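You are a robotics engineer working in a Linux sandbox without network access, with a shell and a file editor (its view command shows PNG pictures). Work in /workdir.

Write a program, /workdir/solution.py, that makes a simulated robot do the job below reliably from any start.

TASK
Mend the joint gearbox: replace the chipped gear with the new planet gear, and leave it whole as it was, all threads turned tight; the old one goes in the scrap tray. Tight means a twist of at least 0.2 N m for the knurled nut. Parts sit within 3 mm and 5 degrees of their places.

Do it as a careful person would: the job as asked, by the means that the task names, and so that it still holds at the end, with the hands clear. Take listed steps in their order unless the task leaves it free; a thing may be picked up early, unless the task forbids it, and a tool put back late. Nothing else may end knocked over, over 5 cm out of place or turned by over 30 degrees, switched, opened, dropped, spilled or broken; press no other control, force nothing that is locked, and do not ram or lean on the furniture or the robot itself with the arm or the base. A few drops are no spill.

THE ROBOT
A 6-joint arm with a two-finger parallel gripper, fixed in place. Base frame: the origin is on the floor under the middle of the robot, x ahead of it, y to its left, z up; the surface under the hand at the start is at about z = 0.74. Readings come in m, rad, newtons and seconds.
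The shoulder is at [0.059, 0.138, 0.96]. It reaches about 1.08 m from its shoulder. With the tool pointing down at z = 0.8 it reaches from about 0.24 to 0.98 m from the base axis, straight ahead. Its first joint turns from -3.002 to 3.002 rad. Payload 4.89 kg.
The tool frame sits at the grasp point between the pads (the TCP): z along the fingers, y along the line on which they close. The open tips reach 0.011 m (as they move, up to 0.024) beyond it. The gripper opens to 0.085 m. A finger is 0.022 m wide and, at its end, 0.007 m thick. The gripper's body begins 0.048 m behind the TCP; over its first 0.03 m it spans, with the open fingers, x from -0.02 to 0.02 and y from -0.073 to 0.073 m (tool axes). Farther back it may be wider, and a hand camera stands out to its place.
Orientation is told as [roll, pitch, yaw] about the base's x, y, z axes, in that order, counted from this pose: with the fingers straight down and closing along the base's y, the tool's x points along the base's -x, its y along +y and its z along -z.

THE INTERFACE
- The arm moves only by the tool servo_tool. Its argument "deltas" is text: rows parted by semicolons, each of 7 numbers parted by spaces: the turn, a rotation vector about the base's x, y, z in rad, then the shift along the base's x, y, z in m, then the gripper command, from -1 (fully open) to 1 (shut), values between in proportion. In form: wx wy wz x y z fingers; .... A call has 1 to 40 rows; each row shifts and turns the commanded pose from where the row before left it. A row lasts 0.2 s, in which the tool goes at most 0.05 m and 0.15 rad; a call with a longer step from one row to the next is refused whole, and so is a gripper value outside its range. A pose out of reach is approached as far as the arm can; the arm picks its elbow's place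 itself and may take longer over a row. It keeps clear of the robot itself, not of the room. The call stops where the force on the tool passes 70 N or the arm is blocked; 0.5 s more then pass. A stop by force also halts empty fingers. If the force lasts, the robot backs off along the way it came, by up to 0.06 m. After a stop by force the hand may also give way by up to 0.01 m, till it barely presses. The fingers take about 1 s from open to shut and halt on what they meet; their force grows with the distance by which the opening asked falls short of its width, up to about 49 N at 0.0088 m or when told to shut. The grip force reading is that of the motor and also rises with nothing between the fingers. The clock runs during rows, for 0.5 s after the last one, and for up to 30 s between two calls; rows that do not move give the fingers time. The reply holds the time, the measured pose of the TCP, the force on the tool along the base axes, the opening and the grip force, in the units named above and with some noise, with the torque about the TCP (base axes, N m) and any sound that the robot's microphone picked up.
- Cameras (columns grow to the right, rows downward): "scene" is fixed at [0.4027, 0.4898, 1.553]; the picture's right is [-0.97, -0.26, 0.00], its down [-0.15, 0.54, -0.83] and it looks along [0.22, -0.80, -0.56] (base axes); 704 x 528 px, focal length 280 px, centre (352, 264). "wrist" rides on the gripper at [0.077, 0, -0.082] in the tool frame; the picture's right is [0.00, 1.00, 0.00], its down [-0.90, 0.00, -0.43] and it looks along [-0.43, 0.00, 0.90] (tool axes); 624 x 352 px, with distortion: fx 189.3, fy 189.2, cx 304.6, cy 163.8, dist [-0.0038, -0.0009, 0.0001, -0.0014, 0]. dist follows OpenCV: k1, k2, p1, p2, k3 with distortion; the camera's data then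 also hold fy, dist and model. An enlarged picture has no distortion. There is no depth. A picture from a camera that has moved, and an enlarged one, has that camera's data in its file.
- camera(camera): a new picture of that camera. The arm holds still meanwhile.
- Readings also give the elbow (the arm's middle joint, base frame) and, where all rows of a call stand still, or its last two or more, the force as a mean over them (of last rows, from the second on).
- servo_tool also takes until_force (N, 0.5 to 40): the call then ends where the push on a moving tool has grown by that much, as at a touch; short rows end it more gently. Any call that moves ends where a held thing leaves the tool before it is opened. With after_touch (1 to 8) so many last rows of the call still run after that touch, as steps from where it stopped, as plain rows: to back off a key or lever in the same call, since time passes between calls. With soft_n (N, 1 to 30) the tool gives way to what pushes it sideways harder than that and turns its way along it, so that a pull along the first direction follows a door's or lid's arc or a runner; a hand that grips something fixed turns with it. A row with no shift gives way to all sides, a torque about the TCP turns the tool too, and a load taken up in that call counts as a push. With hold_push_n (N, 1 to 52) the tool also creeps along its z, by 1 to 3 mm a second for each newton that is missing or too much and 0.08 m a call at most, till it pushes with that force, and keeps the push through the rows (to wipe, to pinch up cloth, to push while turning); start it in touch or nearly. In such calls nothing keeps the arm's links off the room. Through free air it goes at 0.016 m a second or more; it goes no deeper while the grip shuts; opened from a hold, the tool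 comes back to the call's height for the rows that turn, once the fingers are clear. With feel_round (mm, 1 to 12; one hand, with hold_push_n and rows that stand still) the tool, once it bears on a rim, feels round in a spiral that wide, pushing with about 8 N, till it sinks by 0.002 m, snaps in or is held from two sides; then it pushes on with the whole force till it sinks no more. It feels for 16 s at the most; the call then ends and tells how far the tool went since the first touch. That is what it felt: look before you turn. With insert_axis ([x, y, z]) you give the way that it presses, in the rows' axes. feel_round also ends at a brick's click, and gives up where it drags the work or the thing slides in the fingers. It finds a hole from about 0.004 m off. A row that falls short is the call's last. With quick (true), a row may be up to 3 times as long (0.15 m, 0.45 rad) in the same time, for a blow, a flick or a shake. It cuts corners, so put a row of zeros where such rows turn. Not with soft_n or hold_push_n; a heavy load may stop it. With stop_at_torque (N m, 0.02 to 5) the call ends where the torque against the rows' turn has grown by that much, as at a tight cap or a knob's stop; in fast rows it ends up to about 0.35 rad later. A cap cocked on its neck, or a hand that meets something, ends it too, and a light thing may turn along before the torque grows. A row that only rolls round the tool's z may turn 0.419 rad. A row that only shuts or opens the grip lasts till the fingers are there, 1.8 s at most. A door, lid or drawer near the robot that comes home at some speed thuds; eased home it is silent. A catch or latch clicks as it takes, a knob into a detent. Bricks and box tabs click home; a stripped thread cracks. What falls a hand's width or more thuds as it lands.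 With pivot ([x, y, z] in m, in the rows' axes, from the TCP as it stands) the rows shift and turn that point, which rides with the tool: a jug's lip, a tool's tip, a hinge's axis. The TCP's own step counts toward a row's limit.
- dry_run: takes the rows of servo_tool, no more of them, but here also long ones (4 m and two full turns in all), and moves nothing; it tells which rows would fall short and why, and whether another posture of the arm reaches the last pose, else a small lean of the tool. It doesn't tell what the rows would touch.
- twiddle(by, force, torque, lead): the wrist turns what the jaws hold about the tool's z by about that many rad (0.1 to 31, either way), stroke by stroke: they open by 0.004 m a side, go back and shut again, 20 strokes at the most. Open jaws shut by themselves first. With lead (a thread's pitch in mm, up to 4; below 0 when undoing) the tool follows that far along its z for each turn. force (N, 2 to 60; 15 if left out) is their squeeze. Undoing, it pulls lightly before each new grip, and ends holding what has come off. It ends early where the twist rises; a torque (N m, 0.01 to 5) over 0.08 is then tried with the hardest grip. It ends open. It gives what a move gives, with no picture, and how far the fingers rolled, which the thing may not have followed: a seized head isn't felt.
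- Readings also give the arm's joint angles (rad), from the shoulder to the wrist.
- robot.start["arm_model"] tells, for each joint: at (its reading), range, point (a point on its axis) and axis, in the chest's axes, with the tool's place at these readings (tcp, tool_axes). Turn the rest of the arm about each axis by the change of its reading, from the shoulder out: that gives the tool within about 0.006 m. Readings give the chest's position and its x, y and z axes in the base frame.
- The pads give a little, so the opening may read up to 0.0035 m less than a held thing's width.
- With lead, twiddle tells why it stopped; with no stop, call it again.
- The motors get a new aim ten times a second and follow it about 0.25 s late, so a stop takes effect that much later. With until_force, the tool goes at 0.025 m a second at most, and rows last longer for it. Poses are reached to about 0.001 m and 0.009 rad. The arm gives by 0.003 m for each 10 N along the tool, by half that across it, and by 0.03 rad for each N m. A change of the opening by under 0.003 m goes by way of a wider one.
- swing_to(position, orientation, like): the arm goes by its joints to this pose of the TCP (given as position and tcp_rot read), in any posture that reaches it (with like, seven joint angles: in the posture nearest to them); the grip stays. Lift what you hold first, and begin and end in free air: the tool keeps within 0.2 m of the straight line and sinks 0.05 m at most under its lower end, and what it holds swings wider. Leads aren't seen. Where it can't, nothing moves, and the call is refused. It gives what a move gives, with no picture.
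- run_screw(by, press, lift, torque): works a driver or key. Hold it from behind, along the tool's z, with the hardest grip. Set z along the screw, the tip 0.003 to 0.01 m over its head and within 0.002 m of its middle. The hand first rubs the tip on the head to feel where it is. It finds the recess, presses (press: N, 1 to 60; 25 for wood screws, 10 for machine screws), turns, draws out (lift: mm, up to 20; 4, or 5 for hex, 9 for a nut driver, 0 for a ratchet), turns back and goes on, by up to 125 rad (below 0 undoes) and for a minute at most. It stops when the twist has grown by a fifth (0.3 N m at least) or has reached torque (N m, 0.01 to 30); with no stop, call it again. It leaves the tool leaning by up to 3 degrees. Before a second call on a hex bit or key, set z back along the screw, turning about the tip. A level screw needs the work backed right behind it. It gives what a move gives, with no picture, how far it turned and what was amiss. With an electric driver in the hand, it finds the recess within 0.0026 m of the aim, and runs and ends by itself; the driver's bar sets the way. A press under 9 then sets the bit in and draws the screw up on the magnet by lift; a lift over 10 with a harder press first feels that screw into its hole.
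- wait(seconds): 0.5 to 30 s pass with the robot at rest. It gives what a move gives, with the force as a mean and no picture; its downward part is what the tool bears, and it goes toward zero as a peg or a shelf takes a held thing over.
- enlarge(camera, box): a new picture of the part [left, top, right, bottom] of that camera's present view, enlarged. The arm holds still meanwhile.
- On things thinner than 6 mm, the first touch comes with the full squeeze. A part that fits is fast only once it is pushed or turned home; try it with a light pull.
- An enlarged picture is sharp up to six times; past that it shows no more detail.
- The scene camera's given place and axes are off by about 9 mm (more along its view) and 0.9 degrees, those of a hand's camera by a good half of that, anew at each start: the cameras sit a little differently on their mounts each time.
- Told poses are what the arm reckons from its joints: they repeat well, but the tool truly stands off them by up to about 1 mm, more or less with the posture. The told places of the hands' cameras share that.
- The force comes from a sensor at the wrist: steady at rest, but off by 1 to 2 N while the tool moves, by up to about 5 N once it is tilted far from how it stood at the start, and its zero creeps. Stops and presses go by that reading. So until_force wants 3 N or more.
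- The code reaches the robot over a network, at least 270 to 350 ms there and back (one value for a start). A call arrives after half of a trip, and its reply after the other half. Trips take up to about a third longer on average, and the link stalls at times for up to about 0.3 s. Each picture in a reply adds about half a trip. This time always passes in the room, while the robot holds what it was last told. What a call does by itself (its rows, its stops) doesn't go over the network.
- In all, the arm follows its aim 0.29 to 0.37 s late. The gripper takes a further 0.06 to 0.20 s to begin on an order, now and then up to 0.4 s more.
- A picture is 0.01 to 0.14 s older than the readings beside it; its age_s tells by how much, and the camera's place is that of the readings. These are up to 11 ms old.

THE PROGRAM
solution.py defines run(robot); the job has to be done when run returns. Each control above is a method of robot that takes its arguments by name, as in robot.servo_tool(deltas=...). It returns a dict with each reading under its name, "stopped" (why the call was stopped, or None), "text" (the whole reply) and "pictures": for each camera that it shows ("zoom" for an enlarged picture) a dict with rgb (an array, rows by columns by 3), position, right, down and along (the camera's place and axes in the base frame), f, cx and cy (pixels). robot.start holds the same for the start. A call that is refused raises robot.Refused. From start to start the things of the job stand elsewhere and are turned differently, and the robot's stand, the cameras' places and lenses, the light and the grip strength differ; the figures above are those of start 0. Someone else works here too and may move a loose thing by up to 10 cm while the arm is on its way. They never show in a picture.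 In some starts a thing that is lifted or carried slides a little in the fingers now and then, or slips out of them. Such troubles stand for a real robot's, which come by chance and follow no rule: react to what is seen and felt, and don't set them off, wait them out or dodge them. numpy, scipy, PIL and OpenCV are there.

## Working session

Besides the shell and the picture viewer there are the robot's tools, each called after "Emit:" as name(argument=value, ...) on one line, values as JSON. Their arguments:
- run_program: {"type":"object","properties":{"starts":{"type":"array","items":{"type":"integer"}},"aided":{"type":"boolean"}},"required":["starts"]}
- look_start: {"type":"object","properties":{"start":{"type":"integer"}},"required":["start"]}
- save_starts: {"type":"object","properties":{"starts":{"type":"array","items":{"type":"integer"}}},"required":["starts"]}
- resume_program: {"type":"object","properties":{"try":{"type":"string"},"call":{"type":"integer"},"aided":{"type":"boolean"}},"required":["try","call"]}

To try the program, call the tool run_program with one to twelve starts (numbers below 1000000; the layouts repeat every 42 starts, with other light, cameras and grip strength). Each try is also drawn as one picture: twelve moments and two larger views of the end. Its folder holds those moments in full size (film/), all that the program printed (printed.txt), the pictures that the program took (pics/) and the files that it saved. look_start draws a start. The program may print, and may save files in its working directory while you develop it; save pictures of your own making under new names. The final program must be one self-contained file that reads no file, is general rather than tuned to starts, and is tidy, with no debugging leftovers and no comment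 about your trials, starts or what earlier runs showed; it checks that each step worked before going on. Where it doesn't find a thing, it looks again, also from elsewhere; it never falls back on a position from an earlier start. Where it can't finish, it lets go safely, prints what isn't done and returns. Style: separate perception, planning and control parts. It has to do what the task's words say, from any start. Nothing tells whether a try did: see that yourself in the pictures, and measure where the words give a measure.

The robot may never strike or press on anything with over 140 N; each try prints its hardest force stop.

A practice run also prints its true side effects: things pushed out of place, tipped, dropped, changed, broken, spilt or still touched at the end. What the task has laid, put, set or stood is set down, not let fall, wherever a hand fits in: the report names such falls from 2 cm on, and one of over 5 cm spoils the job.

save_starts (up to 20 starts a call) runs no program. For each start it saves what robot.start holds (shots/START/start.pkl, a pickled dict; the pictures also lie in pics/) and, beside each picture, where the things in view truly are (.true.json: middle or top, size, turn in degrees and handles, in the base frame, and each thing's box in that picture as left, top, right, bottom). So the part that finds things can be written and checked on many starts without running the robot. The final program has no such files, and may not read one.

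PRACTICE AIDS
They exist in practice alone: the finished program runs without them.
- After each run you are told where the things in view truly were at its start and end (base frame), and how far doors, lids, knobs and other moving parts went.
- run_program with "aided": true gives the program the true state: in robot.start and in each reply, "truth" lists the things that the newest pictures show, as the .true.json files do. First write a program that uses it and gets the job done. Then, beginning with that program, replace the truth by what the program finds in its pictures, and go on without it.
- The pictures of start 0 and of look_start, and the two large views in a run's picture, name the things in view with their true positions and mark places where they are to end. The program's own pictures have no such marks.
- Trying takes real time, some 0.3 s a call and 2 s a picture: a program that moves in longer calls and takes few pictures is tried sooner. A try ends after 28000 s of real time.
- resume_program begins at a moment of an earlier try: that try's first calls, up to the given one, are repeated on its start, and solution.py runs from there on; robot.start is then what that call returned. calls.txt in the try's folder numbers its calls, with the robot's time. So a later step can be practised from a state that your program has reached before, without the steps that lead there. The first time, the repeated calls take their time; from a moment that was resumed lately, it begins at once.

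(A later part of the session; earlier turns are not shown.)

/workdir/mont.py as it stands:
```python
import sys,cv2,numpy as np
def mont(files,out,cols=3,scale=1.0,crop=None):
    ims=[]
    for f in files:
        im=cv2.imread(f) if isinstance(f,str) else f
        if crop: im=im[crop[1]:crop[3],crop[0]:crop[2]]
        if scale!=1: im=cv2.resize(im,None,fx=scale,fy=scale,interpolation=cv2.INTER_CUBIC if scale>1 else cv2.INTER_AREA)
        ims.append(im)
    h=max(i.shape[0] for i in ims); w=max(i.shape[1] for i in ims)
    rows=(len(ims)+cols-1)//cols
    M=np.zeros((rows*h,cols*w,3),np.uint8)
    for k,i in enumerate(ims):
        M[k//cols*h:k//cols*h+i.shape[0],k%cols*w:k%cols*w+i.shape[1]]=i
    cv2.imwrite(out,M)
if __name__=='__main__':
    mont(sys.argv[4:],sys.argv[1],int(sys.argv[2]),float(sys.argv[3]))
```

View /workdir/v/a.png

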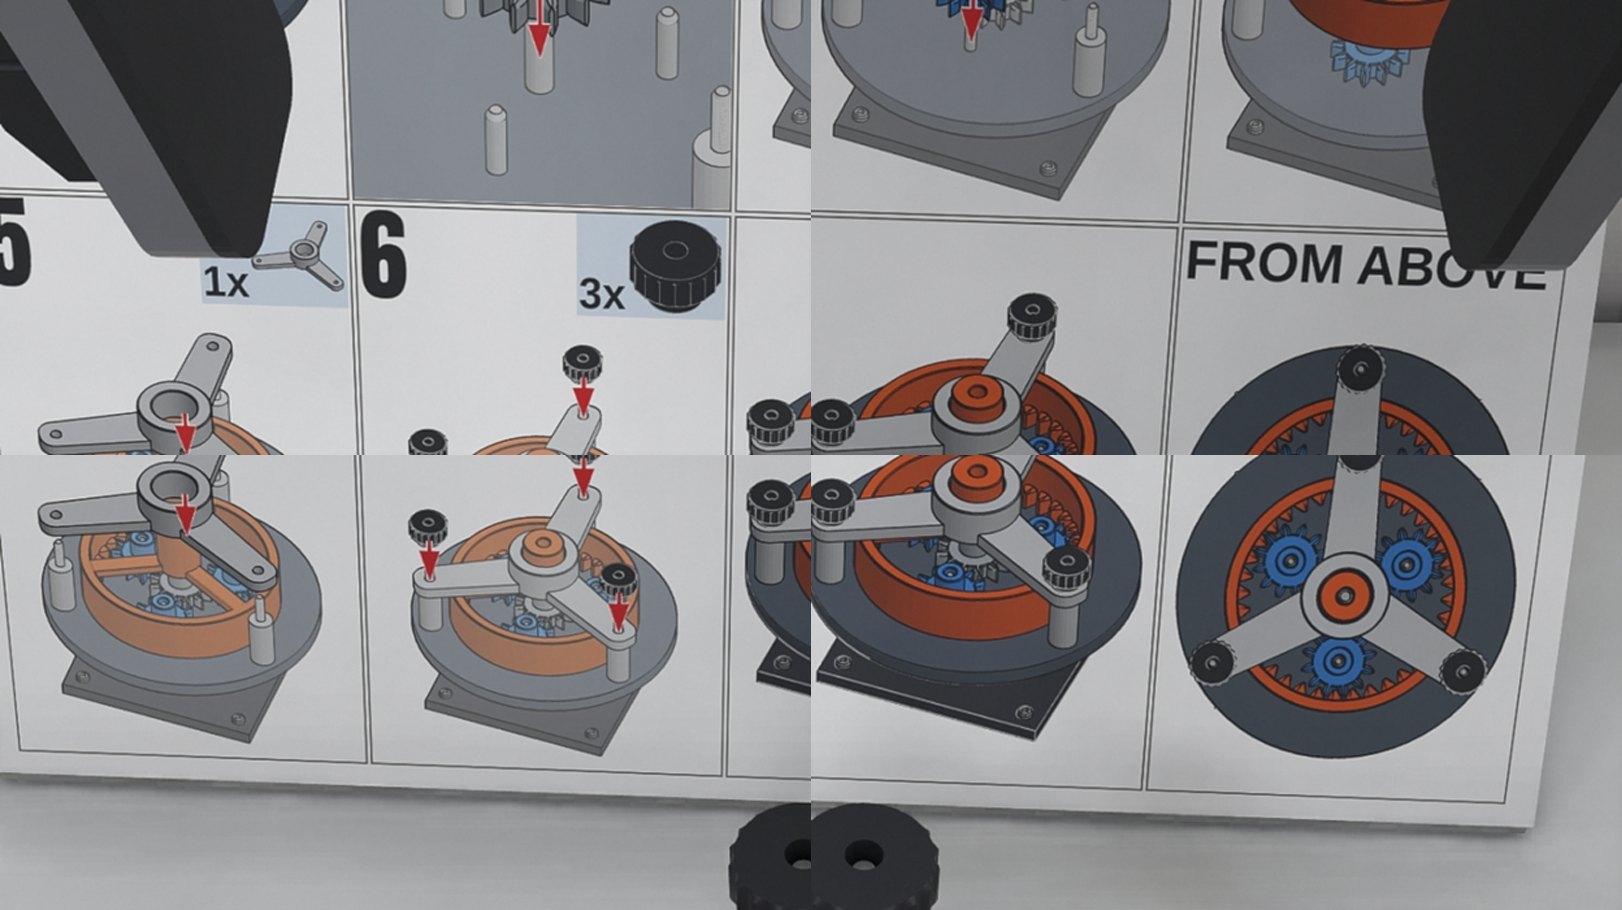

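View /workdir/v/b.png

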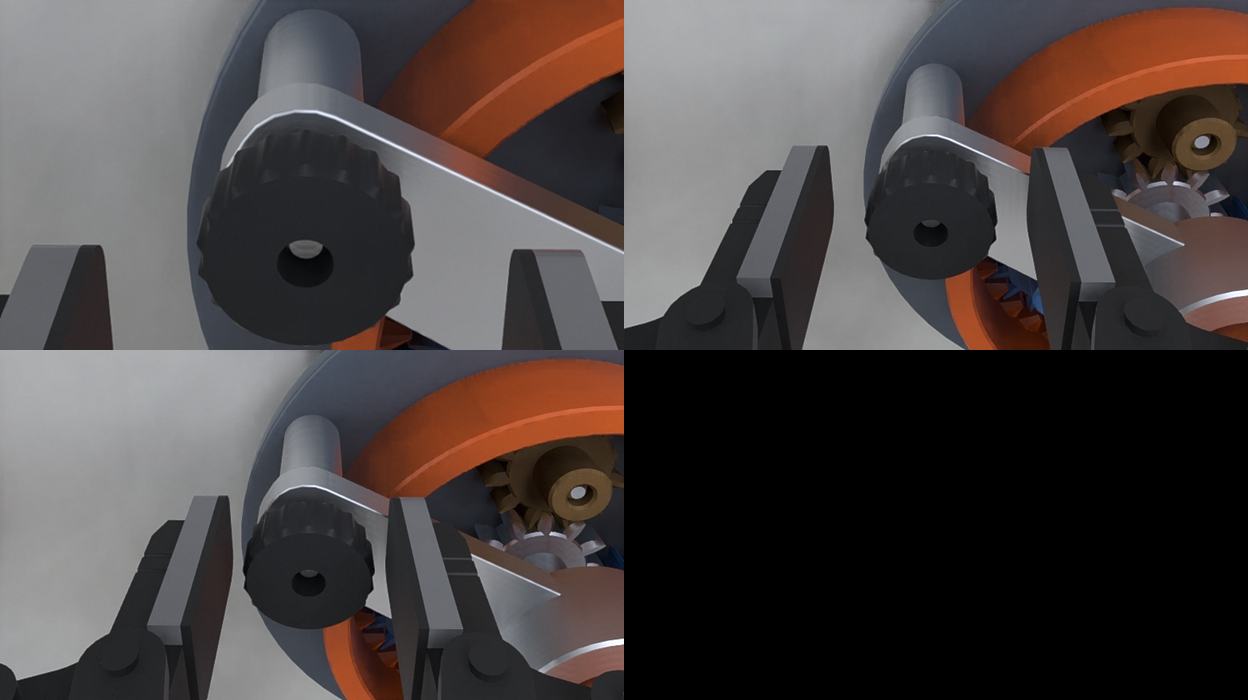

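```bash
cd /workdir; cat > lib0.py <<'E'
import numpy as np, cv2, pickle
from scipy.spatial.transform import Rotation as Rot
np.set_printoptions(precision=4,suppress=True,linewidth=200)
R0=np.diag([-1.,1.,-1.])
def rot_of(r): return Rot.from_euler('xyz',r['tcp_rot']).as_matrix()@R0
def down(yaw=0,pitch=0,roll=0): return Rot.from_euler('xyz',[roll,pitch,yaw]).as_matrix()@R0
STD=('time:','position:','tcp_rot:','contact_force:','torque:','opening:','grasp_force:','joint angles','elbow','chest','joints allow')
class Arm:
    def __init__(s,robot):
        s.robot=robot; s.r=robot.start; s.g=-1.0; s.sync()
        if s.r['opening']<0.08: s.g=1.0 if s.r['grasp_force']>5 else 1-2*s.r['opening']/0.085
    def sync(s): s.cp=s.p; s.cR=s.R
    @property
    def p(s): return np.array(s.r['position'])
    @property
    def R(s): return rot_of(s.r)
    def rows(s,rows,**k):
        s.r=s.robot.servo_tool(deltas='; '.join(' '.join('%.6f'%v for v in r) for r in rows),**k)
        for r in rows:
            s.cp=s.cp+r[3:6]; s.cR=Rot.from_rotvec(r[:3]).as_matrix()@s.cR
        if s.r['stopped'] or 'hold_push_n' in k or 'soft_n' in k: s.cp[2]=s.p[2]
        s.show()
        return s.r
    def show(s,full=False):
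        r=s.r
        if full: print(r['text'])
        else: print('t',r['time'],'p',r['position'],'e',(s.p-s.cp)*1000,'rot',r['tcp_rot'],'F',r['contact_force'],'T',r['torque'],'o',r['opening'],r['grasp_force'],'|'.join(l for l in r['text'].split('\n') if not l.startswith(STD)))
    def move(s,p,R=None,step=0.04,astep=0.14,g=None,hold=0,**k):
        if g is not None: s.g=g
        d=np.array(p)-s.cp
        w=np.zeros(3) if R is None else Rot.from_matrix(R@s.cR.T).as_rotvec()
        n=int(max(1,np.ceil(np.linalg.norm(d)/step),np.ceil(np.linalg.norm(w)/astep)))
        rows=[[*(w/n),*(d/n),s.g]]*n+[[0]*6+[s.g]]*hold
        while rows:
            s.rows(rows[:40],**k); rows=rows[40:]
            if s.r['stopped']: break
        return s.r
    def grip(s,width):
        s.g=float(np.clip(1-2*width/0.085,-1,1))
        return s.rows([[0]*6+[s.g]])
    def twiddle(s,**k):
        s.r=s.robot.twiddle(**k); print('TW',k); s.show(); s.sync(); return s.r
def project(pic,P):
    d=np.asarray(P,float)-pic['position']
    z=d@pic['along']
    return np.stack([pic['cx']+pic['f']*(d@pic['right'])/z,pic['cy']+pic['f']*(d@pic['down'])/z],-1)
def zoom_at(robot,pic,P,half,cam='wrist'):
    u,v=project(pic,P)
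    return robot.enlarge(camera=cam,box=[int(u-half),int(v-half),int(u+half),int(v+half)])
def look(robot,P,half):
    r=robot.camera(camera='wrist'); pic=r['pictures']['wrist']
    z=zoom_at(robot,pic,P,half)
    for t in r.get('truth',[]): print('   ',t['name'],t.get('centre',t.get('top')),t['yaw'],t.get('tilt'),t.get('foot_top_z'))
    return z
E
cat lib0.py > solution.py; cat >> solution.py <<'E'
def run(robot):
    a=Arm(robot)
    T=robot.start['truth']
    C=np.array([t for t in T if t['name']=='ring gear'][0]['centre'])
    a.move([C[0]-0.04,C[1],0.95],down(0,0))
    print(robot.dry_run(deltas='0 0 0 0 0 0.01 0'))
    rng=np.random.default_rng(0)
    for i in range(5):
        a.move(a.cp+rng.normal(size=3)*0.01)
    for i in range(6):
        a.move(a.cp+[0.0003,0,0])
    for i in range(6):
        a.move(a.cp+[0,0.0003,0])
    for i in range(3):
        a.move(a.cp,hold=2)
    N=[np.array(t['centre']) for t in T if t['name']=='knurled nut']
    N.sort(key=lambda n:n[1])
    n=N[0]
    a.move(n+[0,0,0.04],down(0,0),g=0.1)
    a.move([n[0],n[1],0.867],down(0,0))
    for i in range(4):
        r=a.twiddle(by=-15,force=30,torque=1.0,lead=-1.0)
        a.show(True)
        look(robot,n,60)
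        if r['grasp_force']>3: break
E
```

```text
(no output)
```

Emit:
run_program(starts=[18], aided=true)

```text
start 18: the program ran to its end; ended at 228 s after 33 calls; force stops 0; side effects: gb nut2 is still touched; picture: runs/005_start18/film.png
truly, at the start (base frame, m): sun gear middle [0.64, 0.277, 0.809], turned -90.0 degrees; planet gear middle [0.404, 0.18, 0.751], turned 98.0 degrees; planet gear middle [0.658, 0.246, 0.809], turned -75.0 degrees; planet gear middle [0.658, 0.309, 0.809], turned -75.0 degrees; ring gear middle [0.64, 0.277, 0.831], turned -90.0 degrees; bearing cover middle [0.657, 0.277, 0.843], turned -90.0 degrees; knurled nut middle [0.719, 0.277, 0.848], turned -90.0 degrees; knurled nut middle [0.6, 0.346, 0.848], turned -90.0 degrees; knurled nut middle [0.6, 0.209, 0.848], turned -90.0 degrees; chipped gear middle [0.604, 0.276, 0.809], turned -75.0 degrees; scrap top [0.635, -0.028, 0.744], turned -90.0 degrees; scrap tray middle [0.635, -0.028, 0.755], turned -90.0 degrees
truly, at the end (base frame, m): sun gear middle [0.64, 0.277, 0.809], turned -90.0 degrees; planet gear middle [0.404, 0.18, 0.751], turned 98.0 degrees; planet gear middle [0.658, 0.246, 0.809], turned -75.0 degrees; planet gear middle [0.658, 0.309, 0.809], turned -75.0 degrees; ring gear middle [0.64, 0.277, 0.831], turned -90.0 degrees; bearing cover middle [0.657, 0.278, 0.843], turned -90.0 degrees; knurled nut middle [0.719, 0.278, 0.848], turned -90.0 degrees; knurled nut middle [0.601, 0.346, 0.848], turned -90.0 degrees; knurled nut middle [0.6, 0.209, 0.859], turned 69.0 degrees; chipped gear middle [0.604, 0.276, 0.809], turned -75.0 degrees; scrap top [0.635, -0.028, 0.744], turned -90.0 degrees; scrap tray middle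 [0.635, -0.028, 0.755], turned -90.0 degrees; leaflet middle [0.931, 0.295, 0.873], turned -92.0 degrees
joint angles: [0.131, 0.374, 0.0, 1.855, 2.22, 1.562, -2.644]
elbow: [0.2131, 0.0272, 1.356]
chest position: [-0.0, -0.0001, 0.9599]
chest axes: [[1.0, 0.0, 0.0], [0.0, 1.0, 0.0], [0.0, 0.0, 1.0]]
fingers rolled: -12.915
strokes: 5
    sun gear [0.64, 0.277, 0.809] -90.0 0 [0.798, 0.821]
    planet gear [0.404, 0.18, 0.751] 98.0 0 [0.74, 0.763]
    planet gear [0.658, 0.246, 0.809] -75.0 0 [0.798, 0.821]
    planet gear [0.658, 0.309, 0.809] -75.0 0 [0.798, 0.821]
    ring gear [0.64, 0.277, 0.831] -90.0 0 [0.798, 0.864]
    bearing cover [0.657, 0.278, 0.843] -90.0 0 [0.832, 0.855]
    knurled nut [0.719, 0.278, 0.848] -90.0 0 [0.84, 0.856]
    knurled nut [0.601, 0.346, 0.848] -90.0 0 [0.84, 0.856]
    knurled nut [0.601, 0.209, 0.852] 69.0 0 [0.844, 0.86]
    chipped gear [0.604, 0.276, 0.809] -75.0 0 [0.798, 0.821]
    scrap [0.635, -0.028, 0.744] -90.0 None None
    scrap tray [0.635, -0.028, 0.755] -90.0 0 [0.74, 0.77]
    leaflet [0.931, 0.295, 0.873] -92.0 0 [0.74, 1.005]
TW {'by': -15, 'force': 30, 'torque': 1.0, 'lead': -1.0}
t 227.2 p [0.5998, 0.2094, 0.8804] e [-0.8  0.5  6.7] rot [-0.002, -0.015, 2.772] F [-1.2, 0.2, -0.3] T [0.0, -0.16, -0.01] o 0.026 38.8 fingers rolled: -12.566|strokes: 5|stopped: it has come off its thread and is still held
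time: 227.2
position: [0.5998, 0.2094, 0.8804]
tcp_rot: [-0.002, -0.015, 2.772]
contact_force: [-1.2, 0.2, -0.3]
torque: [0.0, -0.16, -0.01]
opening: 0.026
grasp_force: 38.8
joint angles: [0.133, 0.363, 0.0, 1.847, 2.196, 1.56, -2.639]
elbow: [0.2089, 0.027, 1.3571]
chest position: [-0.0, -0.0001, 0.9599]
chest axes: [[1.0, 0.0, 0.0], [0.0, 1.0, 0.0], [0.0, 0.0, 1.0]]
fingers rolled: -12.566
strokes: 5
stopped: it has come off its thread and is still held
    sun gear [0.64, 0.277, 0.809] -90.0 0 [0.798, 0.821]
    planet gear [0.404, 0.18, 0.751] 98.0 0 [0.74, 0.763]
    planet gear [0.658, 0.246, 0.809] -75.0 0 [0.798, 0.821]
    planet gear [0.658, 0.309, 0.809] -75.0 0 [0.798, 0.821]
    ring gear [0.64, 0.277, 0.831] -90.0 0 [0.798, 0.864]
    bearing cover [0.657, 0.278, 0.843] -90.0 0 [0.832, 0.855]
    knurled nut [0.719, 0.278, 0.848] -90.0 0 [0.84, 0.856]
    knurled nut [0.601, 0.346, 0.848] -90.0 0 [0.84, 0.856]
    knurled nut [0.6, 0.209, 0.859] 69.0 1 [0.851, 0.868]
    chipped gear [0.604, 0.276, 0.809] -75.0 0 [0.798, 0.821]
    scrap [0.635, -0.028, 0.744] -90.0 None None
    scrap tray [0.635, -0.028, 0.755] -90.0 0 [0.74, 0.77]
    leaflet [0.931, 0.295, 0.873] -92.0 0 [0.74, 1.005]
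```

```bash
cd /workdir; grep -E "^t |^TW|^\{|nut \[0.60., 0.209" runs/005_start18/printed.txt | cut -c1-900
```

```text
t 2.4 p [0.599, 0.2772, 0.95] e [-1.   0.2  0. ] rot [-0.003, 0.002, 0.0] F [1.2, -0.3, -0.2] T [0.03, 0.15, 0.01] o 0.0852 0.1 
{'stopped': None, 'text': 'every row is in reach', 'every row is in reach': '', 'truth': [{'name': 'sun gear', 'centre': [0.64, 0.277, 0.809], 'size': [0.041, 0.041, 0.023], 'yaw': -90.0, 'tilt': 0, 'foot_top_z': [0.798, 0.821]}, {'name': 'planet gear', 'centre': [0.404, 0.18, 0.751], 'size': [0.041, 0.041, 0.023], 'yaw': 98.0, 'tilt': 0, 'foot_top_z': [0.74, 0.763]}, {'name': 'planet gear', 'centre': [0.658, 0.246, 0.809], 'size': [0.041, 0.041, 0.023], 'yaw': -75.0, 'tilt': 0, 'foot_top_z': [0.798, 0.821]}, {'name': 'planet gear', 'centre': [0.658, 0.309, 0.809], 'size': [0.041, 0.041, 0.023], 'yaw': -75.0, 'tilt': 0, 'foot_top_z': [0.798, 0.821]}, {'name': 'ring gear', 'centre': [0.64, 0.277, 0.831], 'size': [0.13, 0.128, 0.066], 'yaw': -90.0, 'tilt': 0, 'foot_top_z': [0.798, 0.864]}, {'name': 'bearing cover', 'centre': [0.657, 0.277, 0.843], 'size': [0.166, 0.144, 0.023], 'yaw': -90.
t 3.9 p [0.6007, 0.2751, 0.9564] e [-0.5573 -0.579  -0.0042] rot [0.0, 0.0, 0.0] F [-0.1, 0.0, -0.3] T [-0.02, -0.02, 0.01] o 0.0852 0.1 
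t 5.2 p [0.6017, 0.27, 0.9604] e [-0.6063 -0.3223  0.3798] rot [0.0, 0.0, 0.0] F [0.0, -0.2, 0.1] T [0.02, 0.0, -0.01] o 0.0852 0.0 
t 6.3 p [0.6146, 0.2801, 0.9529] e [-0.7463  0.3069 -0.0828] rot [-0.002, 0.002, 0.0] F [0.0, -0.6, -0.1] T [0.08, -0.01, 0.0] o 0.0852 0.2 
t 7.5 p [0.602, 0.2731, 0.9533] e [-0.6921 -0.4603 -0.0961] rot [0.0, 0.0, 0.0] F [-0.3, 0.4, -0.4] T [-0.05, -0.05, 0.01] o 0.0852 0.1 
t 8.7 p [0.5787, 0.2715, 0.9413] e [-0.7418  0.1276  0.363 ] rot [0.0, -0.002, 0.0] F [0.3, 0.3, 0.3] T [-0.05, 0.04, 0.01] o 0.0852 0.0 
t 9.9 p [0.5788, 0.2714, 0.9412] e [-0.9418  0.0276  0.263 ] rot [0.0, 0.0, 0.0] F [0.6, 0.6, 0.3] T [-0.08, 0.1, 0.0] o 0.0852 0.2 
t 11.0 p [0.5799, 0.2717, 0.9411] e [-0.1418  0.3276  0.163 ] rot [0.0, 0.0, 0.0] F [0.0, 0.1, 0.9] T [0.0, 0.0, 0.01] o 0.0852 0.0 
t 12.2 p [0.5799, 0.2717, 0.9412] e [-0.4418  0.3276  0.263 ] rot [0.0, 0.0, 0.0] F [-0.3, 0.2, 0.4] T [-0.03, -0.04, 0.0] o 0.0852 0.1 
t 13.4 p [0.5799, 0.2717, 0.9412] e [-0.7418  0.3276  0.263 ] rot [0.0, 0.0, 0.0] F [-0.5, 0.5, 0.8] T [-0.07, -0.08, 0.01] o 0.0852 0.1 
t 14.6 p [0.5799, 0.2717, 0.9412] e [-1.0418  0.3276  0.263 ] rot [0.0, 0.0, 0.0] F [-0.5, 0.2, 0.4] T [-0.01, -0.07, 0.01] o 0.0852 0.0 
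t 15.8 p [0.5806, 0.272, 0.941] e [-0.6418  0.6276  0.063 ] rot [0.0, 0.0, 0.0] F [-0.4, -0.1, 0.4] T [-0.01, -0.05, -0.01] o 0.0852 0.0 
t 17.0 p [0.5806, 0.2721, 0.9411] e [-0.6418  0.4276  0.163 ] rot [0.0, 0.0, 0.0] F [-0.4, -0.2, 0.6] T [0.03, -0.06, -0.02] o 0.0852 0.0 
t 18.2 p [0.5807, 0.2721, 0.9411] e [-0.5418  0.1276  0.163 ] rot [0.0, 0.0, 0.0] F [-0.2, 0.0, 0.2] T [0.01, -0.04, -0.01] o 0.0852 0.1 
t 19.4 p [0.5806, 0.2721, 0.9411] e [-0.6418 -0.1724  0.163 ] rot [0.0, 0.0, 0.0] F [-0.3, -0.2, 0.3] T [0.03, -0.03, -0.01] o 0.0852 0.1 
t 20.6 p [0.5806, 0.273, 0.9411] e [-0.6418  0.4276  0.163 ] rot [0.0, 0.0, 0.0] F [0.2, -0.1, 0.4] T [0.0, 0.01, -0.02] o 0.0852 0.0 
t 21.8 p [0.5807, 0.2729, 0.9411] e [-0.5418  0.0276  0.163 ] rot [0.0, 0.0, 0.0] F [-0.3, -0.4, 0.3] T [0.05, -0.06, -0.01] o 0.0852 0.0 
t 23.0 p [0.5807, 0.2729, 0.9411] e [-0.5418 -0.2724  0.163 ] rot [0.0, 0.0, 0.0] F [0.0, -0.4, -0.1] T [0.04, -0.01, 0.0] o 0.0852 0.1 
t 24.6 p [0.5807, 0.273, 0.9411] e [-0.5418 -0.1724  0.163 ] rot [0.0, 0.0, 0.0] F [0.1, -0.4, 0.1] T [0.04, 0.0, -0.01] o 0.0852 0.1 mean force: [0.06, -0.44, 0.18]
t 26.2 p [0.5807, 0.2729, 0.9411] e [-0.5418 -0.2724  0.163 ] rot [0.0, 0.0, 0.0] F [0.2, -0.6, 0.2] T [0.07, 0.02, -0.02] o 0.0852 0.0 mean force: [0.21, -0.56, 0.15]
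t 27.8 p [0.5807, 0.273, 0.9411] e [-0.5418 -0.1724  0.163 ] rot [0.0, 0.0, 0.0] F [0.4, -0.3, 0.3] T [0.03, 0.05, -0.02] o 0.0852 0.1 mean force: [0.15, -0.59, 0.34]
t 29.4 p [0.5996, 0.209, 0.8879] e [-0.4  0.  -0.1] rot [0.0, 0.002, 0.0] F [0.1, 0.6, -0.1] T [-0.09, 0.0, 0.03] o 0.0384 0.0 
t 30.6 p [0.5998, 0.2091, 0.8672] e [-0.2  0.1  0.2] rot [-0.002, 0.002, 0.0] F [0.4, 0.3, -0.1] T [-0.03, 0.03, 0.01] o 0.0384 0.2 
TW {'by': -15, 'force': 30, 'torque': 1.0, 'lead': -1.0}
t 98.7 p [0.6003, 0.209, 0.8708] e [0.3 0.  3.8] rot [-0.004, 0.005, 2.431] F [-0.6, -0.3, -1.1] T [0.04, -0.11, 0.0] o 0.0388 0.1 mean force: [-0.5, -0.31, -0.83]|fingers rolled: -14.992|strokes: 6
    knurled nut [0.601, 0.209, 0.85] 49.0 0 [0.842, 0.858]
TW {'by': -15, 'force': 30, 'torque': 1.0, 'lead': -1.0}
t 163.8 p [0.6006, 0.2089, 0.8737] e [ 0.3 -0.1  2.9] rot [-0.004, -0.012, 2.775] F [-0.8, -0.3, -0.7] T [0.07, -0.12, -0.03] o 0.0388 0.0 mean force: [-0.86, -0.29, -0.75]|fingers rolled: -12.915|strokes: 5
    knurled nut [0.601, 0.209, 0.852] 69.0 0 [0.844, 0.86]
TW {'by': -15, 'force': 30, 'torque': 1.0, 'lead': -1.0}
t 227.2 p [0.5998, 0.2094, 0.8804] e [-0.8  0.5  6.7] rot [-0.002, -0.015, 2.772] F [-1.2, 0.2, -0.3] T [0.0, -0.16, -0.01] o 0.026 38.8 fingers rolled: -12.566|strokes: 5|stopped: it has come off its thread and is still held
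```

```bash
cd /workdir; cat lib0.py > solution.py; cat >> solution.py <<'E'
def undo(a,robot,n):
    a.move([a.cp[0],a.cp[1],0.92])
    a.move([n[0],n[1],0.92],down(0,0),g=0.1)
    a.move([n[0],n[1],0.8665],down(0,0))
    for i in range(5):
        r=a.twiddle(by=-31,force=30,torque=1.0,lead=-1.0)
        if 'come off' in r['text']: break
    a.g=1.0
def park(a,robot,xy,z):
    a.move([a.cp[0],a.cp[1],0.93],step=0.01)
    a.move([xy[0],xy[1],0.93],down(0))
    look(robot,a.p+[0,0,-0.02],70)
    a.move([xy[0],xy[1],z+0.008],down(0))
    a.move([xy[0],xy[1],z-0.01],step=0.001,until_force=3)
    a.grip(a.r['opening']+0.014)
    a.move([xy[0],xy[1],z+0.05])
    look(robot,[xy[0],xy[1],0.75],70)
    a.move([xy[0],xy[1],0.93])
def run(robot):
    a=Arm(robot)
    T=robot.start['truth']
    C=np.array([t for t in T if t['name']=='ring gear'][0]['centre'])
    N=[np.array(t['centre']) for t in T if t['name']=='knurled nut']
    N.sort(key=lambda n:n[1])
    a.move([C[0]-0.04,C[1],0.95],down(0,0))
    for i,n in enumerate(N):
        undo(a,robot,n)
        park(a,robot,[C[0]-0.18,C[1]+0.07*i-0.02],0.769)
    a.move([C[0],C[1],0.93],g=-1)
    look(robot,C,100)
    a.grip(0.056)
    a.move([C[0],C[1],0.8655])
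    look(robot,C,100)
    a.grip(0)
    look(robot,C,100)
    a.move([C[0],C[1],0.90],step=0.002)
    park(a,robot,[C[0]-0.15,C[1]+0.27],0.7735)
    a.move([C[0],C[1],0.93],g=-1)
    look(robot,C,100)
    a.grip(0.04)
    a.move([C[0],C[1],0.866])
    look(robot,C,100)
    a.grip(0)
    look(robot,C,100)
    a.move([C[0],C[1],0.90],step=0.002)
    park(a,robot,[C[0]+0.03,C[1]+0.24],0.808)
    a.move([C[0],C[1],0.90],g=-1)
    look(robot,C,100)
    a.move([C[0]+0.05,C[1],0.90],g=-1)
    look(robot,C,100)
    look(robot,C+[-0.02,0,-0.02],45)
E
```

```text
(no output)
```

Emit:
run_program(starts=[18], aided=true)

```text
start 18: the program ran to its end; ended at 759 s after 107 calls; force stops 0; side effects: none; picture: runs/006_start18/film.png
truly, at the start (base frame, m): sun gear middle [0.64, 0.277, 0.809], turned -90.0 degrees; planet gear middle [0.404, 0.18, 0.751], turned 98.0 degrees; planet gear middle [0.658, 0.246, 0.809], turned -75.0 degrees; planet gear middle [0.658, 0.309, 0.809], turned -75.0 degrees; ring gear middle [0.64, 0.277, 0.831], turned -90.0 degrees; bearing cover middle [0.657, 0.277, 0.843], turned -90.0 degrees; knurled nut middle [0.719, 0.277, 0.848], turned -90.0 degrees; knurled nut middle [0.6, 0.346, 0.848], turned -90.0 degrees; knurled nut middle [0.6, 0.209, 0.848], turned -90.0 degrees; chipped gear middle [0.604, 0.276, 0.809], turned -75.0 degrees; scrap top [0.635, -0.028, 0.744], turned -90.0 degrees; scrap tray middle [0.635, -0.028, 0.755], turned -90.0 degrees
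truly, at the end (base frame, m): sun gear middle [0.64, 0.277, 0.809], turned -90.0 degrees; planet gear middle [0.404, 0.18, 0.751], turned 98.0 degrees; planet gear middle [0.658, 0.246, 0.809], turned -75.0 degrees; planet gear middle [0.658, 0.309, 0.809], turned -75.0 degrees; ring gear middle [0.67, 0.517, 0.773], turned -90.0 degrees; bearing cover middle [0.507, 0.547, 0.751], turned -90.0 degrees; knurled nut middle [0.456, 0.321, 0.748], turned -123.0 degrees; knurled nut middle [0.461, 0.397, 0.748], turned -89.0 degrees; knurled nut middle [0.461, 0.257, 0.748], turned -90.0 degrees; chipped gear middle [0.604, 0.276, 0.809], turned -75.0 degrees; scrap top [0.635, -0.028, 0.744], turned -90.0 degrees; leaflet middle [0.931, 0.295, 0.873], turned -92.0 degrees; scrap tray middle [0.635, -0.028, 0.755], turned -90.0 degrees
 -0.002, 0.005] F [-0.1, 0.7, -0.2] T [-0.08, -0.01, 0.01] o 0.0852 0.0 
    sun gear [0.64, 0.277, 0.809] -90.0 0 [0.798, 0.821]
    planet gear [0.404, 0.18, 0.751] 98.0 0 [0.74, 0.763]
    planet gear [0.658, 0.246, 0.809] -75.0 0 [0.798, 0.821]
    planet gear [0.658, 0.309, 0.809] -75.0 0 [0.798, 0.821]
    ring gear [0.67, 0.517, 0.773] -90.0 0 [0.74, 0.806]
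    bearing cover [0.507, 0.547, 0.751] -90.0 0 [0.74, 0.763]
    knurled nut [0.456, 0.321, 0.748] -123.0 0 [0.74, 0.756]
    knurled nut [0.461, 0.397, 0.748] -89.0 0 [0.74, 0.756]
    knurled nut [0.461, 0.257, 0.748] -90.0 0 [0.74, 0.756]
    chipped gear [0.604, 0.276, 0.809] -75.0 0 [0.798, 0.821]
    scrap [0.635, -0.028, 0.744] -90.0 None None
    leaflet [0.931, 0.295, 0.873] -92.0 0 [0.74, 1.005]
    scrap tray [0.635, -0.028, 0.755] -90.0 0 [0.74, 0.77]
t 756.3 p [0.6908, 0.2767, 0.8999] e [ 0.8 -0.3 -0.1] rot [-0.006, 0.002, 0.005] F [-1.3, 0.6, -0.6] T [-0.06, -0.2, -0.01] o 0.0852 0.0 
    sun gear [0.64, 0.277, 0.809] -90.0 0 [0.798, 0.821]
    planet gear [0.404, 0.18, 0.751] 98.0 0 [0.74, 0.763]
    planet gear [0.658, 0.246, 0.809] -75.0 0 [0.798, 0.821]
    planet gear [0.658, 0.309, 0.809] -75.0 0 [0.798, 0.821]
    ring gear [0.67, 0.517, 0.773] -90.0 0 [0.74, 0.806]
    bearing cover [0.507, 0.547, 0.751] -90.0 0 [0.74, 0.763]
    knurled nut [0.456, 0.321, 0.748] -123.0 0 [0.74, 0.756]
    knurled nut [0.461, 0.397, 0.748] -89.0 0 [0.74, 0.756]
    knurled nut [0.461, 0.257, 0.748] -90.0 0 [0.74, 0.756]
    chipped gear [0.604, 0.276, 0.809] -75.0 0 [0.798, 0.821]
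    scrap [0.635, -0.028, 0.744] -90.0 None None
    leaflet [0.931, 0.295, 0.873] -92.0 0 [0.74, 1.005]
    scrap tray [0.635, -0.028, 0.755] -90.0 0 [0.74, 0.77]
    sun gear [0.64, 0.277, 0.809] -90.0 0 [0.798, 0.821]
    planet gear [0.404, 0.18, 0.751] 98.0 0 [0.74, 0.763]
    planet gear [0.658, 0.246, 0.809] -75.0 0 [0.798, 0.821]
    planet gear [0.658, 0.309, 0.809] -75.0 0 [0.798, 0.821]
    ring gear [0.67, 0.517, 0.773] -90.0 0 [0.74, 0.806]
    bearing cover [0.507, 0.547, 0.751] -90.0 0 [0.74, 0.763]
    knurled nut [0.456, 0.321, 0.748] -123.0 0 [0.74, 0.756]
    knurled nut [0.461, 0.397, 0.748] -89.0 0 [0.74, 0.756]
    knurled nut [0.461, 0.257, 0.748] -90.0 0 [0.74, 0.756]
    chipped gear [0.604, 0.276, 0.809] -75.0 0 [0.798, 0.821]
    scrap [0.635, -0.028, 0.744] -90.0 None None
    leaflet [0.931, 0.295, 0.873] -92.0 0 [0.74, 1.005]
    scrap tray [0.635, -0.028, 0.755] -90.0 0 [0.74, 0.77]
```

```bash
cd /workdir; D=$(ls -d runs/* | tail -1); grep -E "^t |^TW" $D/printed.txt | cut -c1-250;  python3 mont.py v/a.png 3 1 $D/pics/*zoom.png
```

```text
t 2.6 p [0.5995, 0.2776, 0.9501] e [-0.5  0.6  0.1] rot [-0.002, 0.002, 0.0] F [0.3, -0.2, 0.3] T [0.03, 0.02, 0.0] o 0.0852 0.0 
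t 3.8 p [0.5995, 0.2772, 0.9203] e [-0.5  0.2  0.3] rot [0.0, 0.0, 0.0] F [0.1, -0.1, -0.2] T [0.0, 0.0, 0.01] o 0.0852 0.1 
t 5.2 p [0.5997, 0.2089, 0.9201] e [-0.3 -0.1  0.1] rot [0.002, 0.0, 0.0] F [0.0, -0.4, 0.2] T [0.05, 0.0, 0.01] o 0.0384 0.0 
t 6.6 p [0.5994, 0.209, 0.8663] e [-0.6 -0.  -0.2] rot [-0.002, 0.002, 0.0] F [0.0, -0.2, 0.2] T [0.02, -0.01, 0.01] o 0.0384 0.1 
TW {'by': -31, 'force': 30, 'torque': 1.0, 'lead': -1.0}
t 75.4 p [0.6006, 0.2087, 0.8697] e [ 0.6 -0.3  3.2] rot [-0.007, -0.007, 2.792] F [-0.4, 0.0, -0.2] T [0.01, -0.08, 0.01] o 0.0384 0.1 mean force: [-0.36, -0.01, -0.27]|fingers rolled: -15.359|strokes: 6
TW {'by': -31, 'force': 30, 'torque': 1.0, 'lead': -1.0}
t 139.0 p [0.6008, 0.209, 0.8709] e [0.2 0.3 1.2] rot [0.01, -0.007, 2.801] F [-0.4, 0.6, -0.4] T [-0.06, -0.06, 0.01] o 0.0384 0.0 mean force: [-0.37, 0.42, -0.67]|fingers rolled: -12.566|strokes: 5
TW {'by': -31, 'force': 30, 'torque': 1.0, 'lead': -1.0}
t 200.1 p [0.6003, 0.2092, 0.8773] e [-0.5  0.2  6.4] rot [0.005, 0.005, 2.796] F [-0.5, -0.1, -0.1] T [0.04, -0.09, 0.0] o 0.026 39.0 fingers rolled: -12.566|strokes: 5|stopped: it has come off its thread and is still held
t 202.3 p [0.6004, 0.209, 0.9298] e [ 0.1 -0.2 -0.2] rot [0.005, 0.005, 2.796] F [-0.7, -0.3, -0.8] T [0.06, -0.1, -0.02] o 0.026 38.4 
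t 207.3 p [0.4603, 0.2573, 0.9304] e [0.3 0.3 0.4] rot [0.0, -0.002, 0.002] F [-0.7, 0.0, 0.5] T [0.01, -0.11, 0.02] o 0.026 38.2 
t 210.2 p [0.46, 0.2571, 0.7771] e [-0.   0.1  0.1] rot [0.002, -0.002, 0.005] F [-0.5, 0.3, -0.6] T [-0.03, -0.08, 0.0] o 0.026 38.9 
t 214.0 p [0.4603, 0.2575, 0.7663] e [0.3 0.5 0. ] rot [0.0, 0.0, 0.005] F [0.7, 0.0, -0.1] T [0.01, 0.08, 0.01] o 0.026 39.0 stopped in row 15: the force on the tool changed by as much as was asked; the commanded pose now lies on the row's line, as 
t 215.7 p [0.4603, 0.2576, 0.7663] e [0.3 0.6 0. ] rot [0.002, 0.0, 0.005] F [0.9, 0.0, -0.5] T [0.0, 0.13, 0.01] o 0.0404 0.0 mean force: [0.62, 0.1, -0.37]
t 217.1 p [0.46, 0.2575, 0.819] e [-0.   0.5 -0. ] rot [0.002, -0.002, 0.005] F [0.0, 0.4, 0.7] T [-0.06, 0.01, -0.01] o 0.0404 0.1 
t 219.9 p [0.4602, 0.2575, 0.9299] e [ 0.2  0.5 -0.1] rot [0.002, -0.004, 0.005] F [0.1, 0.3, -0.1] T [-0.01, 0.0, -0.01] o 0.0404 0.1 
t 221.1 p [0.4602, 0.2573, 0.9198] e [ 0.2  0.3 -0.2] rot [0.0, 0.0, 0.005] F [0.2, 0.2, -0.1] T [-0.03, 0.0, -0.02] o 0.0404 0.0 
t 223.6 p [0.7198, 0.2776, 0.9198] e [ 0.8  0.6 -0.2] rot [0.0, 0.002, 0.004] F [-0.2, -0.1, -0.4] T [0.0, -0.04, -0.01] o 0.0384 0.0 
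t 225.0 p [0.7192, 0.2775, 0.866] e [ 0.2  0.5 -0.5] rot [0.0, 0.002, 0.005] F [-0.4, 1.0, -0.2] T [-0.12, -0.05, 0.01] o 0.0384 0.1 
TW {'by': -31, 'force': 30, 'torque': 1.0, 'lead': -1.0}
t 294.3 p [0.7188, 0.2775, 0.8704] e [-0.2  0.5  3.9] rot [0.007, -0.005, 2.794] F [-0.7, 0.5, -0.5] T [-0.07, -0.11, 0.02] o 0.0388 0.2 mean force: [-0.78, 0.42, -0.25]|fingers rolled: -15.359|strokes: 6
TW {'by': -31, 'force': 30, 'torque': 1.0, 'lead': -1.0}
t 358.7 p [0.7188, 0.2776, 0.8716] e [0.  0.1 1.2] rot [-0.004, -0.002, 2.796] F [0.0, 0.2, -0.4] T [-0.04, 0.01, 0.01] o 0.0388 0.0 mean force: [0.18, 0.13, -0.41]|fingers rolled: -12.566|strokes: 5
TW {'by': -31, 'force': 30, 'torque': 1.0, 'lead': -1.0}
t 420.4 p [0.7192, 0.278, 0.8797] e [0.4 0.4 8.1] rot [0.012, -0.008, 2.791] F [0.2, 0.5, -0.6] T [-0.06, 0.0, 0.0] o 0.026 38.8 fingers rolled: -12.566|strokes: 5|stopped: it has come off its thread and is still held
t 422.6 p [0.7186, 0.2776, 0.9299] e [-0.6 -0.4 -0.1] rot [0.012, -0.008, 2.791] F [-0.6, 0.2, -0.4] T [-0.01, -0.1, -0.02] o 0.026 38.8 
t 427.6 p [0.4588, 0.3257, 0.9295] e [-1.2 -1.3 -0.5] rot [0.005, -0.002, 0.0] F [-0.6, 0.6, 0.0] T [-0.08, -0.09, 0.0] o 0.016 1.0 heard: thud
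t 429.7 p [0.4593, 0.326, 0.9308] e [-0.7 -1.   0. ] rot [0.007, -0.004, 0.001] F [-0.1, 0.7, -1.0] T [-0.07, -0.02, 0.02] o 0.0 31.5 stopped in row 1: the held thing left the tool; the commanded pose is now the measured one
t 438.8 p [0.4592, 0.3264, 0.889] e [-0.8    -0.6    -1.8465] rot [0.005, -0.002, 0.002] F [0.1, -0.1, -0.2] T [0.03, 0.01, 0.01] o 0.0 31.9 
t 447.7 p [0.4594, 0.3258, 0.8491] e [-0.6   -1.2   -1.793] rot [0.005, -0.002, 0.002] F [0.2, 0.9, -0.1] T [-0.1, -0.01, 0.01] o 0.0 31.4 
t 456.7 p [0.4596, 0.326, 0.81] e [-0.4    -1.     -0.9395] rot [0.005, -0.002, 0.002] F [0.1, 0.1, -0.4] T [0.01, 0.02, 0.01] o 0.0 32.0 
t 464.1 p [0.4589, 0.3263, 0.7798] e [-1.1 -0.7  0. ] rot [0.005, 0.0, 0.002] F [0.1, 0.2, 0.2] T [0.0, 0.01, 0.01] o 0.0 31.2 stopped in row 33: the force on the tool changed by as much as was asked; the commanded pose now lies on the row's line, as
t 465.7 p [0.4588, 0.3264, 0.7802] e [-1.2 -0.6  0.4] rot [0.005, 0.0, 0.002] F [-0.7, 0.1, 0.9] T [0.04, -0.06, 0.01] o 0.014 0.0 mean force: [-0.36, 0.27, 0.79]
t 466.9 p [0.4587, 0.326, 0.8186] e [-1.3 -1.  -0.4] rot [0.005, -0.002, 0.002] F [-0.4, 0.1, -0.8] T [-0.01, -0.06, -0.03] o 0.014 0.1 
t 469.6 p [0.4585, 0.3256, 0.9302] e [-1.5 -1.4  0.2] rot [0.007, -0.002, 0.002] F [0.1, 0.0, -0.8] T [0.03, -0.01, -0.03] o 0.014 0.1 
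t 470.8 p [0.4586, 0.3258, 0.9198] e [-1.4 -1.2 -0.2] rot [0.005, 0.0, 0.002] F [-0.3, 0.7, 0.0] T [-0.07, -0.05, 0.03] o 0.014 0.1 
t 472.6 p [0.5991, 0.3455, 0.9192] e [-0.9 -0.5 -0.8] rot [0.005, 0.002, 0.002] F [0.0, 0.3, -0.9] T [-0.03, -0.03, 0.01] o 0.038 0.0 
t 474.0 p [0.5989, 0.3453, 0.866] e [-1.1 -0.7 -0.5] rot [0.005, 0.0, 0.002] F [-0.1, -0.2, 0.9] T [0.05, -0.03, 0.02] o 0.038 0.0 
TW {'by': -31, 'force': 30, 'torque': 1.0, 'lead': -1.0}
t 543.0 p [0.6007, 0.3461, 0.8685] e [0.7 0.1 2. ] rot [0.009, -0.007, 2.963] F [-0.6, 0.9, 0.9] T [-0.11, -0.09, 0.0] o 0.0384 0.0 mean force: [-0.6, 0.85, 0.79]|fingers rolled: -15.533|strokes: 6
TW {'by': -31, 'force': 30, 'torque': 1.0, 'lead': -1.0}
t 608.4 p [0.6002, 0.3462, 0.8703] e [-0.5  0.1  1.8] rot [0.005, -0.004, 2.962] F [-0.1, 0.8, 0.2] T [-0.09, -0.04, -0.01] o 0.0384 0.1 mean force: [-0.23, 0.63, -0.01]|fingers rolled: -12.566|strokes: 5
TW {'by': -31, 'force': 30, 'torque': 1.0, 'lead': -1.0}
t 669.8 p [0.5995, 0.3456, 0.8766] e [-0.7 -0.6  6.3] rot [-0.003, 0.007, 2.965] F [-0.5, 0.2, 0.0] T [-0.01, -0.08, -0.02] o 0.026 38.5 fingers rolled: -12.566|strokes: 5|stopped: it has come off its thread and is still held
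t 672.0 p [0.5992, 0.3454, 0.9303] e [-0.3 -0.2  0.3] rot [-0.003, 0.007, 2.965] F [-1.0, 0.0, -0.8] T [0.04, -0.17, -0.01] o 0.026 38.2 
t 677.5 p [0.4613, 0.3965, 0.9301] e [ 1.3 -0.5  0.1] rot [-0.001, 0.002, 0.004] F [0.1, 0.2, -0.1] T [0.02, 0.0, -0.01] o 0.026 39.5 
t 680.4 p [0.4611, 0.3961, 0.7774] e [ 1.1 -0.9  0.4] rot [0.0, 0.0, 0.005] F [-0.3, 0.7, 0.2] T [-0.06, -0.06, -0.01] o 0.026 39.3 
t 684.3 p [0.4609, 0.3964, 0.7657] e [ 0.9 -0.6  0. ] rot [-0.001, 0.002, 0.005] F [-0.8, 1.1, -0.4] T [-0.12, -0.1, 0.02] o 0.026 38.6 stopped in row 15: the force on the tool changed by as much as was asked; the commanded pose now lies on the row's
t 685.9 p [0.4609, 0.3964, 0.7657] e [ 0.9 -0.6  0. ] rot [-0.001, 0.002, 0.005] F [-0.8, 1.3, 0.3] T [-0.16, -0.12, 0.02] o 0.0404 0.1 mean force: [-0.81, 1.03, 0.0]
t 687.2 p [0.4607, 0.3965, 0.819] e [ 0.7 -0.5 -0. ] rot [0.0, 0.0, 0.005] F [-0.1, 0.8, 0.0] T [-0.09, -0.02, -0.01] o 0.0404 0.2 
t 689.9 p [0.4604, 0.3963, 0.9295] e [ 0.4 -0.7 -0.5] rot [0.0, 0.0, 0.005] F [-0.1, 0.4, -0.5] T [-0.03, -0.02, -0.01] o 0.0404 0.0 
t 692.2 p [0.6411, 0.2758, 0.9299] e [ 1.1 -1.2 -0.1] rot [0.0, 0.0, 0.004] F [-1.0, 0.4, 0.1] T [-0.02, -0.15, 0.0] o 0.0848 0.1 
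t 694.9 p [0.641, 0.2759, 0.9298] e [ 1.  -1.1 -0.2] rot [-0.001, 0.0, 0.005] F [-0.7, 0.2, -0.5] T [0.0, -0.1, 0.01] o 0.056 0.0 mean force: [-0.7, 0.32, -0.54]
t 696.2 p [0.6412, 0.2758, 0.8658] e [ 1.2 -1.2  0.3] rot [-0.001, 0.0, 0.005] F [-0.6, -0.4, -0.5] T [0.09, -0.1, 0.01] o 0.056 0.1 
t 699.8 p [0.6409, 0.2766, 0.866] e [ 0.9 -0.4  0.5] rot [0.002, 0.0, 0.005] F [0.0, -0.2, 1.7] T [-0.05, -0.09, -0.04] o 0.048 38.5 mean force: [-0.61, 0.32, 1.74]
t 705.5 p [0.641, 0.2767, 0.8994] e [ 1.  -0.3 -0.6] rot [0.002, 0.0, 0.005] F [-0.7, 0.3, -2.4] T [-0.02, -0.13, -0.01] o 0.048 37.8 
t 707.1 p [0.6412, 0.2764, 0.9296] e [ 1.2 -0.6 -0.4] rot [0.002, 0.0, 0.005] F [-0.7, 0.3, -1.8] T [0.01, -0.12, 0.0] o 0.048 37.8 
t 709.7 p [0.4901, 0.5468, 0.9295] e [ 0.1 -0.2 -0.5] rot [0.002, 0.0, 0.005] F [-0.4, 0.5, -1.3] T [-0.02, -0.08, 0.0] o 0.048 38.7 
t 712.6 p [0.4908, 0.5468, 0.781] e [ 0.8 -0.2 -0.5] rot [0.002, -0.002, 0.005] F [-0.7, 0.8, -1.8] T [-0.09, -0.12, 0.0] o 0.048 38.2 
t 715.5 p [0.4909, 0.5468, 0.7741] e [ 0.9 -0.2  0. ] rot [0.002, 0.0, 0.005] F [-0.7, -0.2, -0.1] T [0.19, -0.19, 0.03] o 0.048 37.8 stopped in row 10: the force on the tool changed by as much as was asked; the commanded pose now lies on the row's l
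t 717.1 p [0.491, 0.5468, 0.7741] e [ 1.  -0.2  0. ] rot [0.002, 0.0, 0.005] F [-0.8, 0.4, -0.2] T [-0.03, -0.13, 0.0] o 0.0624 0.1 mean force: [-0.62, 0.3, -0.26]
t 718.6 p [0.4908, 0.5468, 0.8236] e [ 0.8 -0.2  0.1] rot [0.004, 0.0, 0.005] F [-1.0, -0.5, -0.3] T [0.1, -0.15, -0.03] o 0.0624 0.0 
t 721.2 p [0.4909, 0.5468, 0.9301] e [ 0.9 -0.2  0.1] rot [0.004, -0.002, 0.005] F [-0.6, 0.3, 0.1] T [-0.01, -0.09, 0.0] o 0.0624 0.0 
t 723.9 p [0.6412, 0.2759, 0.9298] e [ 1.2 -1.1 -0.2] rot [-0.005, 0.0, 0.005] F [-0.8, 0.0, 1.0] T [0.04, -0.12, -0.01] o 0.0852 0.0 
t 727.0 p [0.6411, 0.276, 0.9298] e [ 1.1 -1.  -0.2] rot [-0.005, -0.002, 0.005] F [-0.6, 0.2, 0.1] T [-0.02, -0.1, 0.01] o 0.0404 0.1 mean force: [-0.66, 0.04, 0.24]
t 728.4 p [0.6412, 0.2761, 0.8658] e [ 1.2 -0.9 -0.2] rot [-0.005, -0.002, 0.005] F [-0.3, -0.2, 0.0] T [0.06, -0.07, 0.01] o 0.0404 0.0 
t 731.0 p [0.641, 0.277, 0.8662] e [1.  0.  0.2] rot [-0.004, -0.002, 0.005] F [0.4, 4.2, -0.5] T [-0.03, -0.02, 0.01] o 0.028 39.1 mean force: [0.08, 2.81, -0.14]
t 736.4 p [0.6412, 0.2763, 0.9] e [ 1.2 -0.7 -0. ] rot [-0.005, -0.002, 0.005] F [-0.8, -0.5, -1.5] T [0.1, -0.12, -0.02] o 0.028 38.6 
t 738.0 p [0.6411, 0.2762, 0.93] e [ 1.1 -0.8 -0. ] rot [-0.005, -0.002, 0.005] F [-0.3, 0.7, -1.4] T [-0.08, -0.05, -0.02] o 0.028 38.7 
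t 740.3 p [0.6706, 0.5169, 0.9295] e [ 0.6 -0.1 -0.5] rot [-0.007, -0.002, 0.006] F [-0.2, 0.4, -1.4] T [-0.02, -0.05, 0.01] o 0.028 39.2 
t 743.0 p [0.6712, 0.5166, 0.8155] e [ 1.2 -0.4 -0.5] rot [-0.005, -0.002, 0.005] F [-0.9, 0.2, -1.5] T [-0.03, -0.13, 0.01] o 0.028 39.0 
t 746.2 p [0.6712, 0.5165, 0.8085] e [ 1.2 -0.5  0. ] rot [-0.003, -0.002, 0.005] F [-0.6, 0.3, 1.0] T [0.01, -0.09, 0.01] o 0.028 38.7 stopped in row 11: the force on the tool changed by as much as was asked; the commanded pose now lies on the row's
t 747.5 p [0.6711, 0.5165, 0.8085] e [ 1.1 -0.5  0. ] rot [-0.003, -0.002, 0.005] F [-1.0, 0.0, 0.7] T [0.03, -0.16, 0.01] o 0.0424 0.0 mean force: [-0.71, 0.41, 0.85]
t 748.9 p [0.6709, 0.5164, 0.8584] e [ 0.9 -0.6  0.4] rot [-0.003, -0.003, 0.005] F [-0.7, 0.0, 0.0] T [0.04, -0.13, -0.02] o 0.0424 0.1 
t 751.4 p [0.6706, 0.5163, 0.9306] e [ 0.6 -0.7  0.6] rot [-0.003, -0.003, 0.005] F [-0.4, -0.3, 0.5] T [0.08, -0.08, -0.01] o 0.0424 0.1 
t 753.8 p [0.6413, 0.2765, 0.8996] e [ 1.3 -0.5 -0.4] rot [-0.002, -0.002, 0.005] F [-0.1, 0.7, -0.2] T [-0.08, -0.01, 0.01] o 0.0852 0.0 
t 756.3 p [0.6908, 0.2767, 0.8999] e [ 0.8 -0.3 -0.1] rot [-0.006, 0.002, 0.005] F [-1.3, 0.6, -0.6] T [-0.06, -0.2, -0.01] o 0.0852 0.0 
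```

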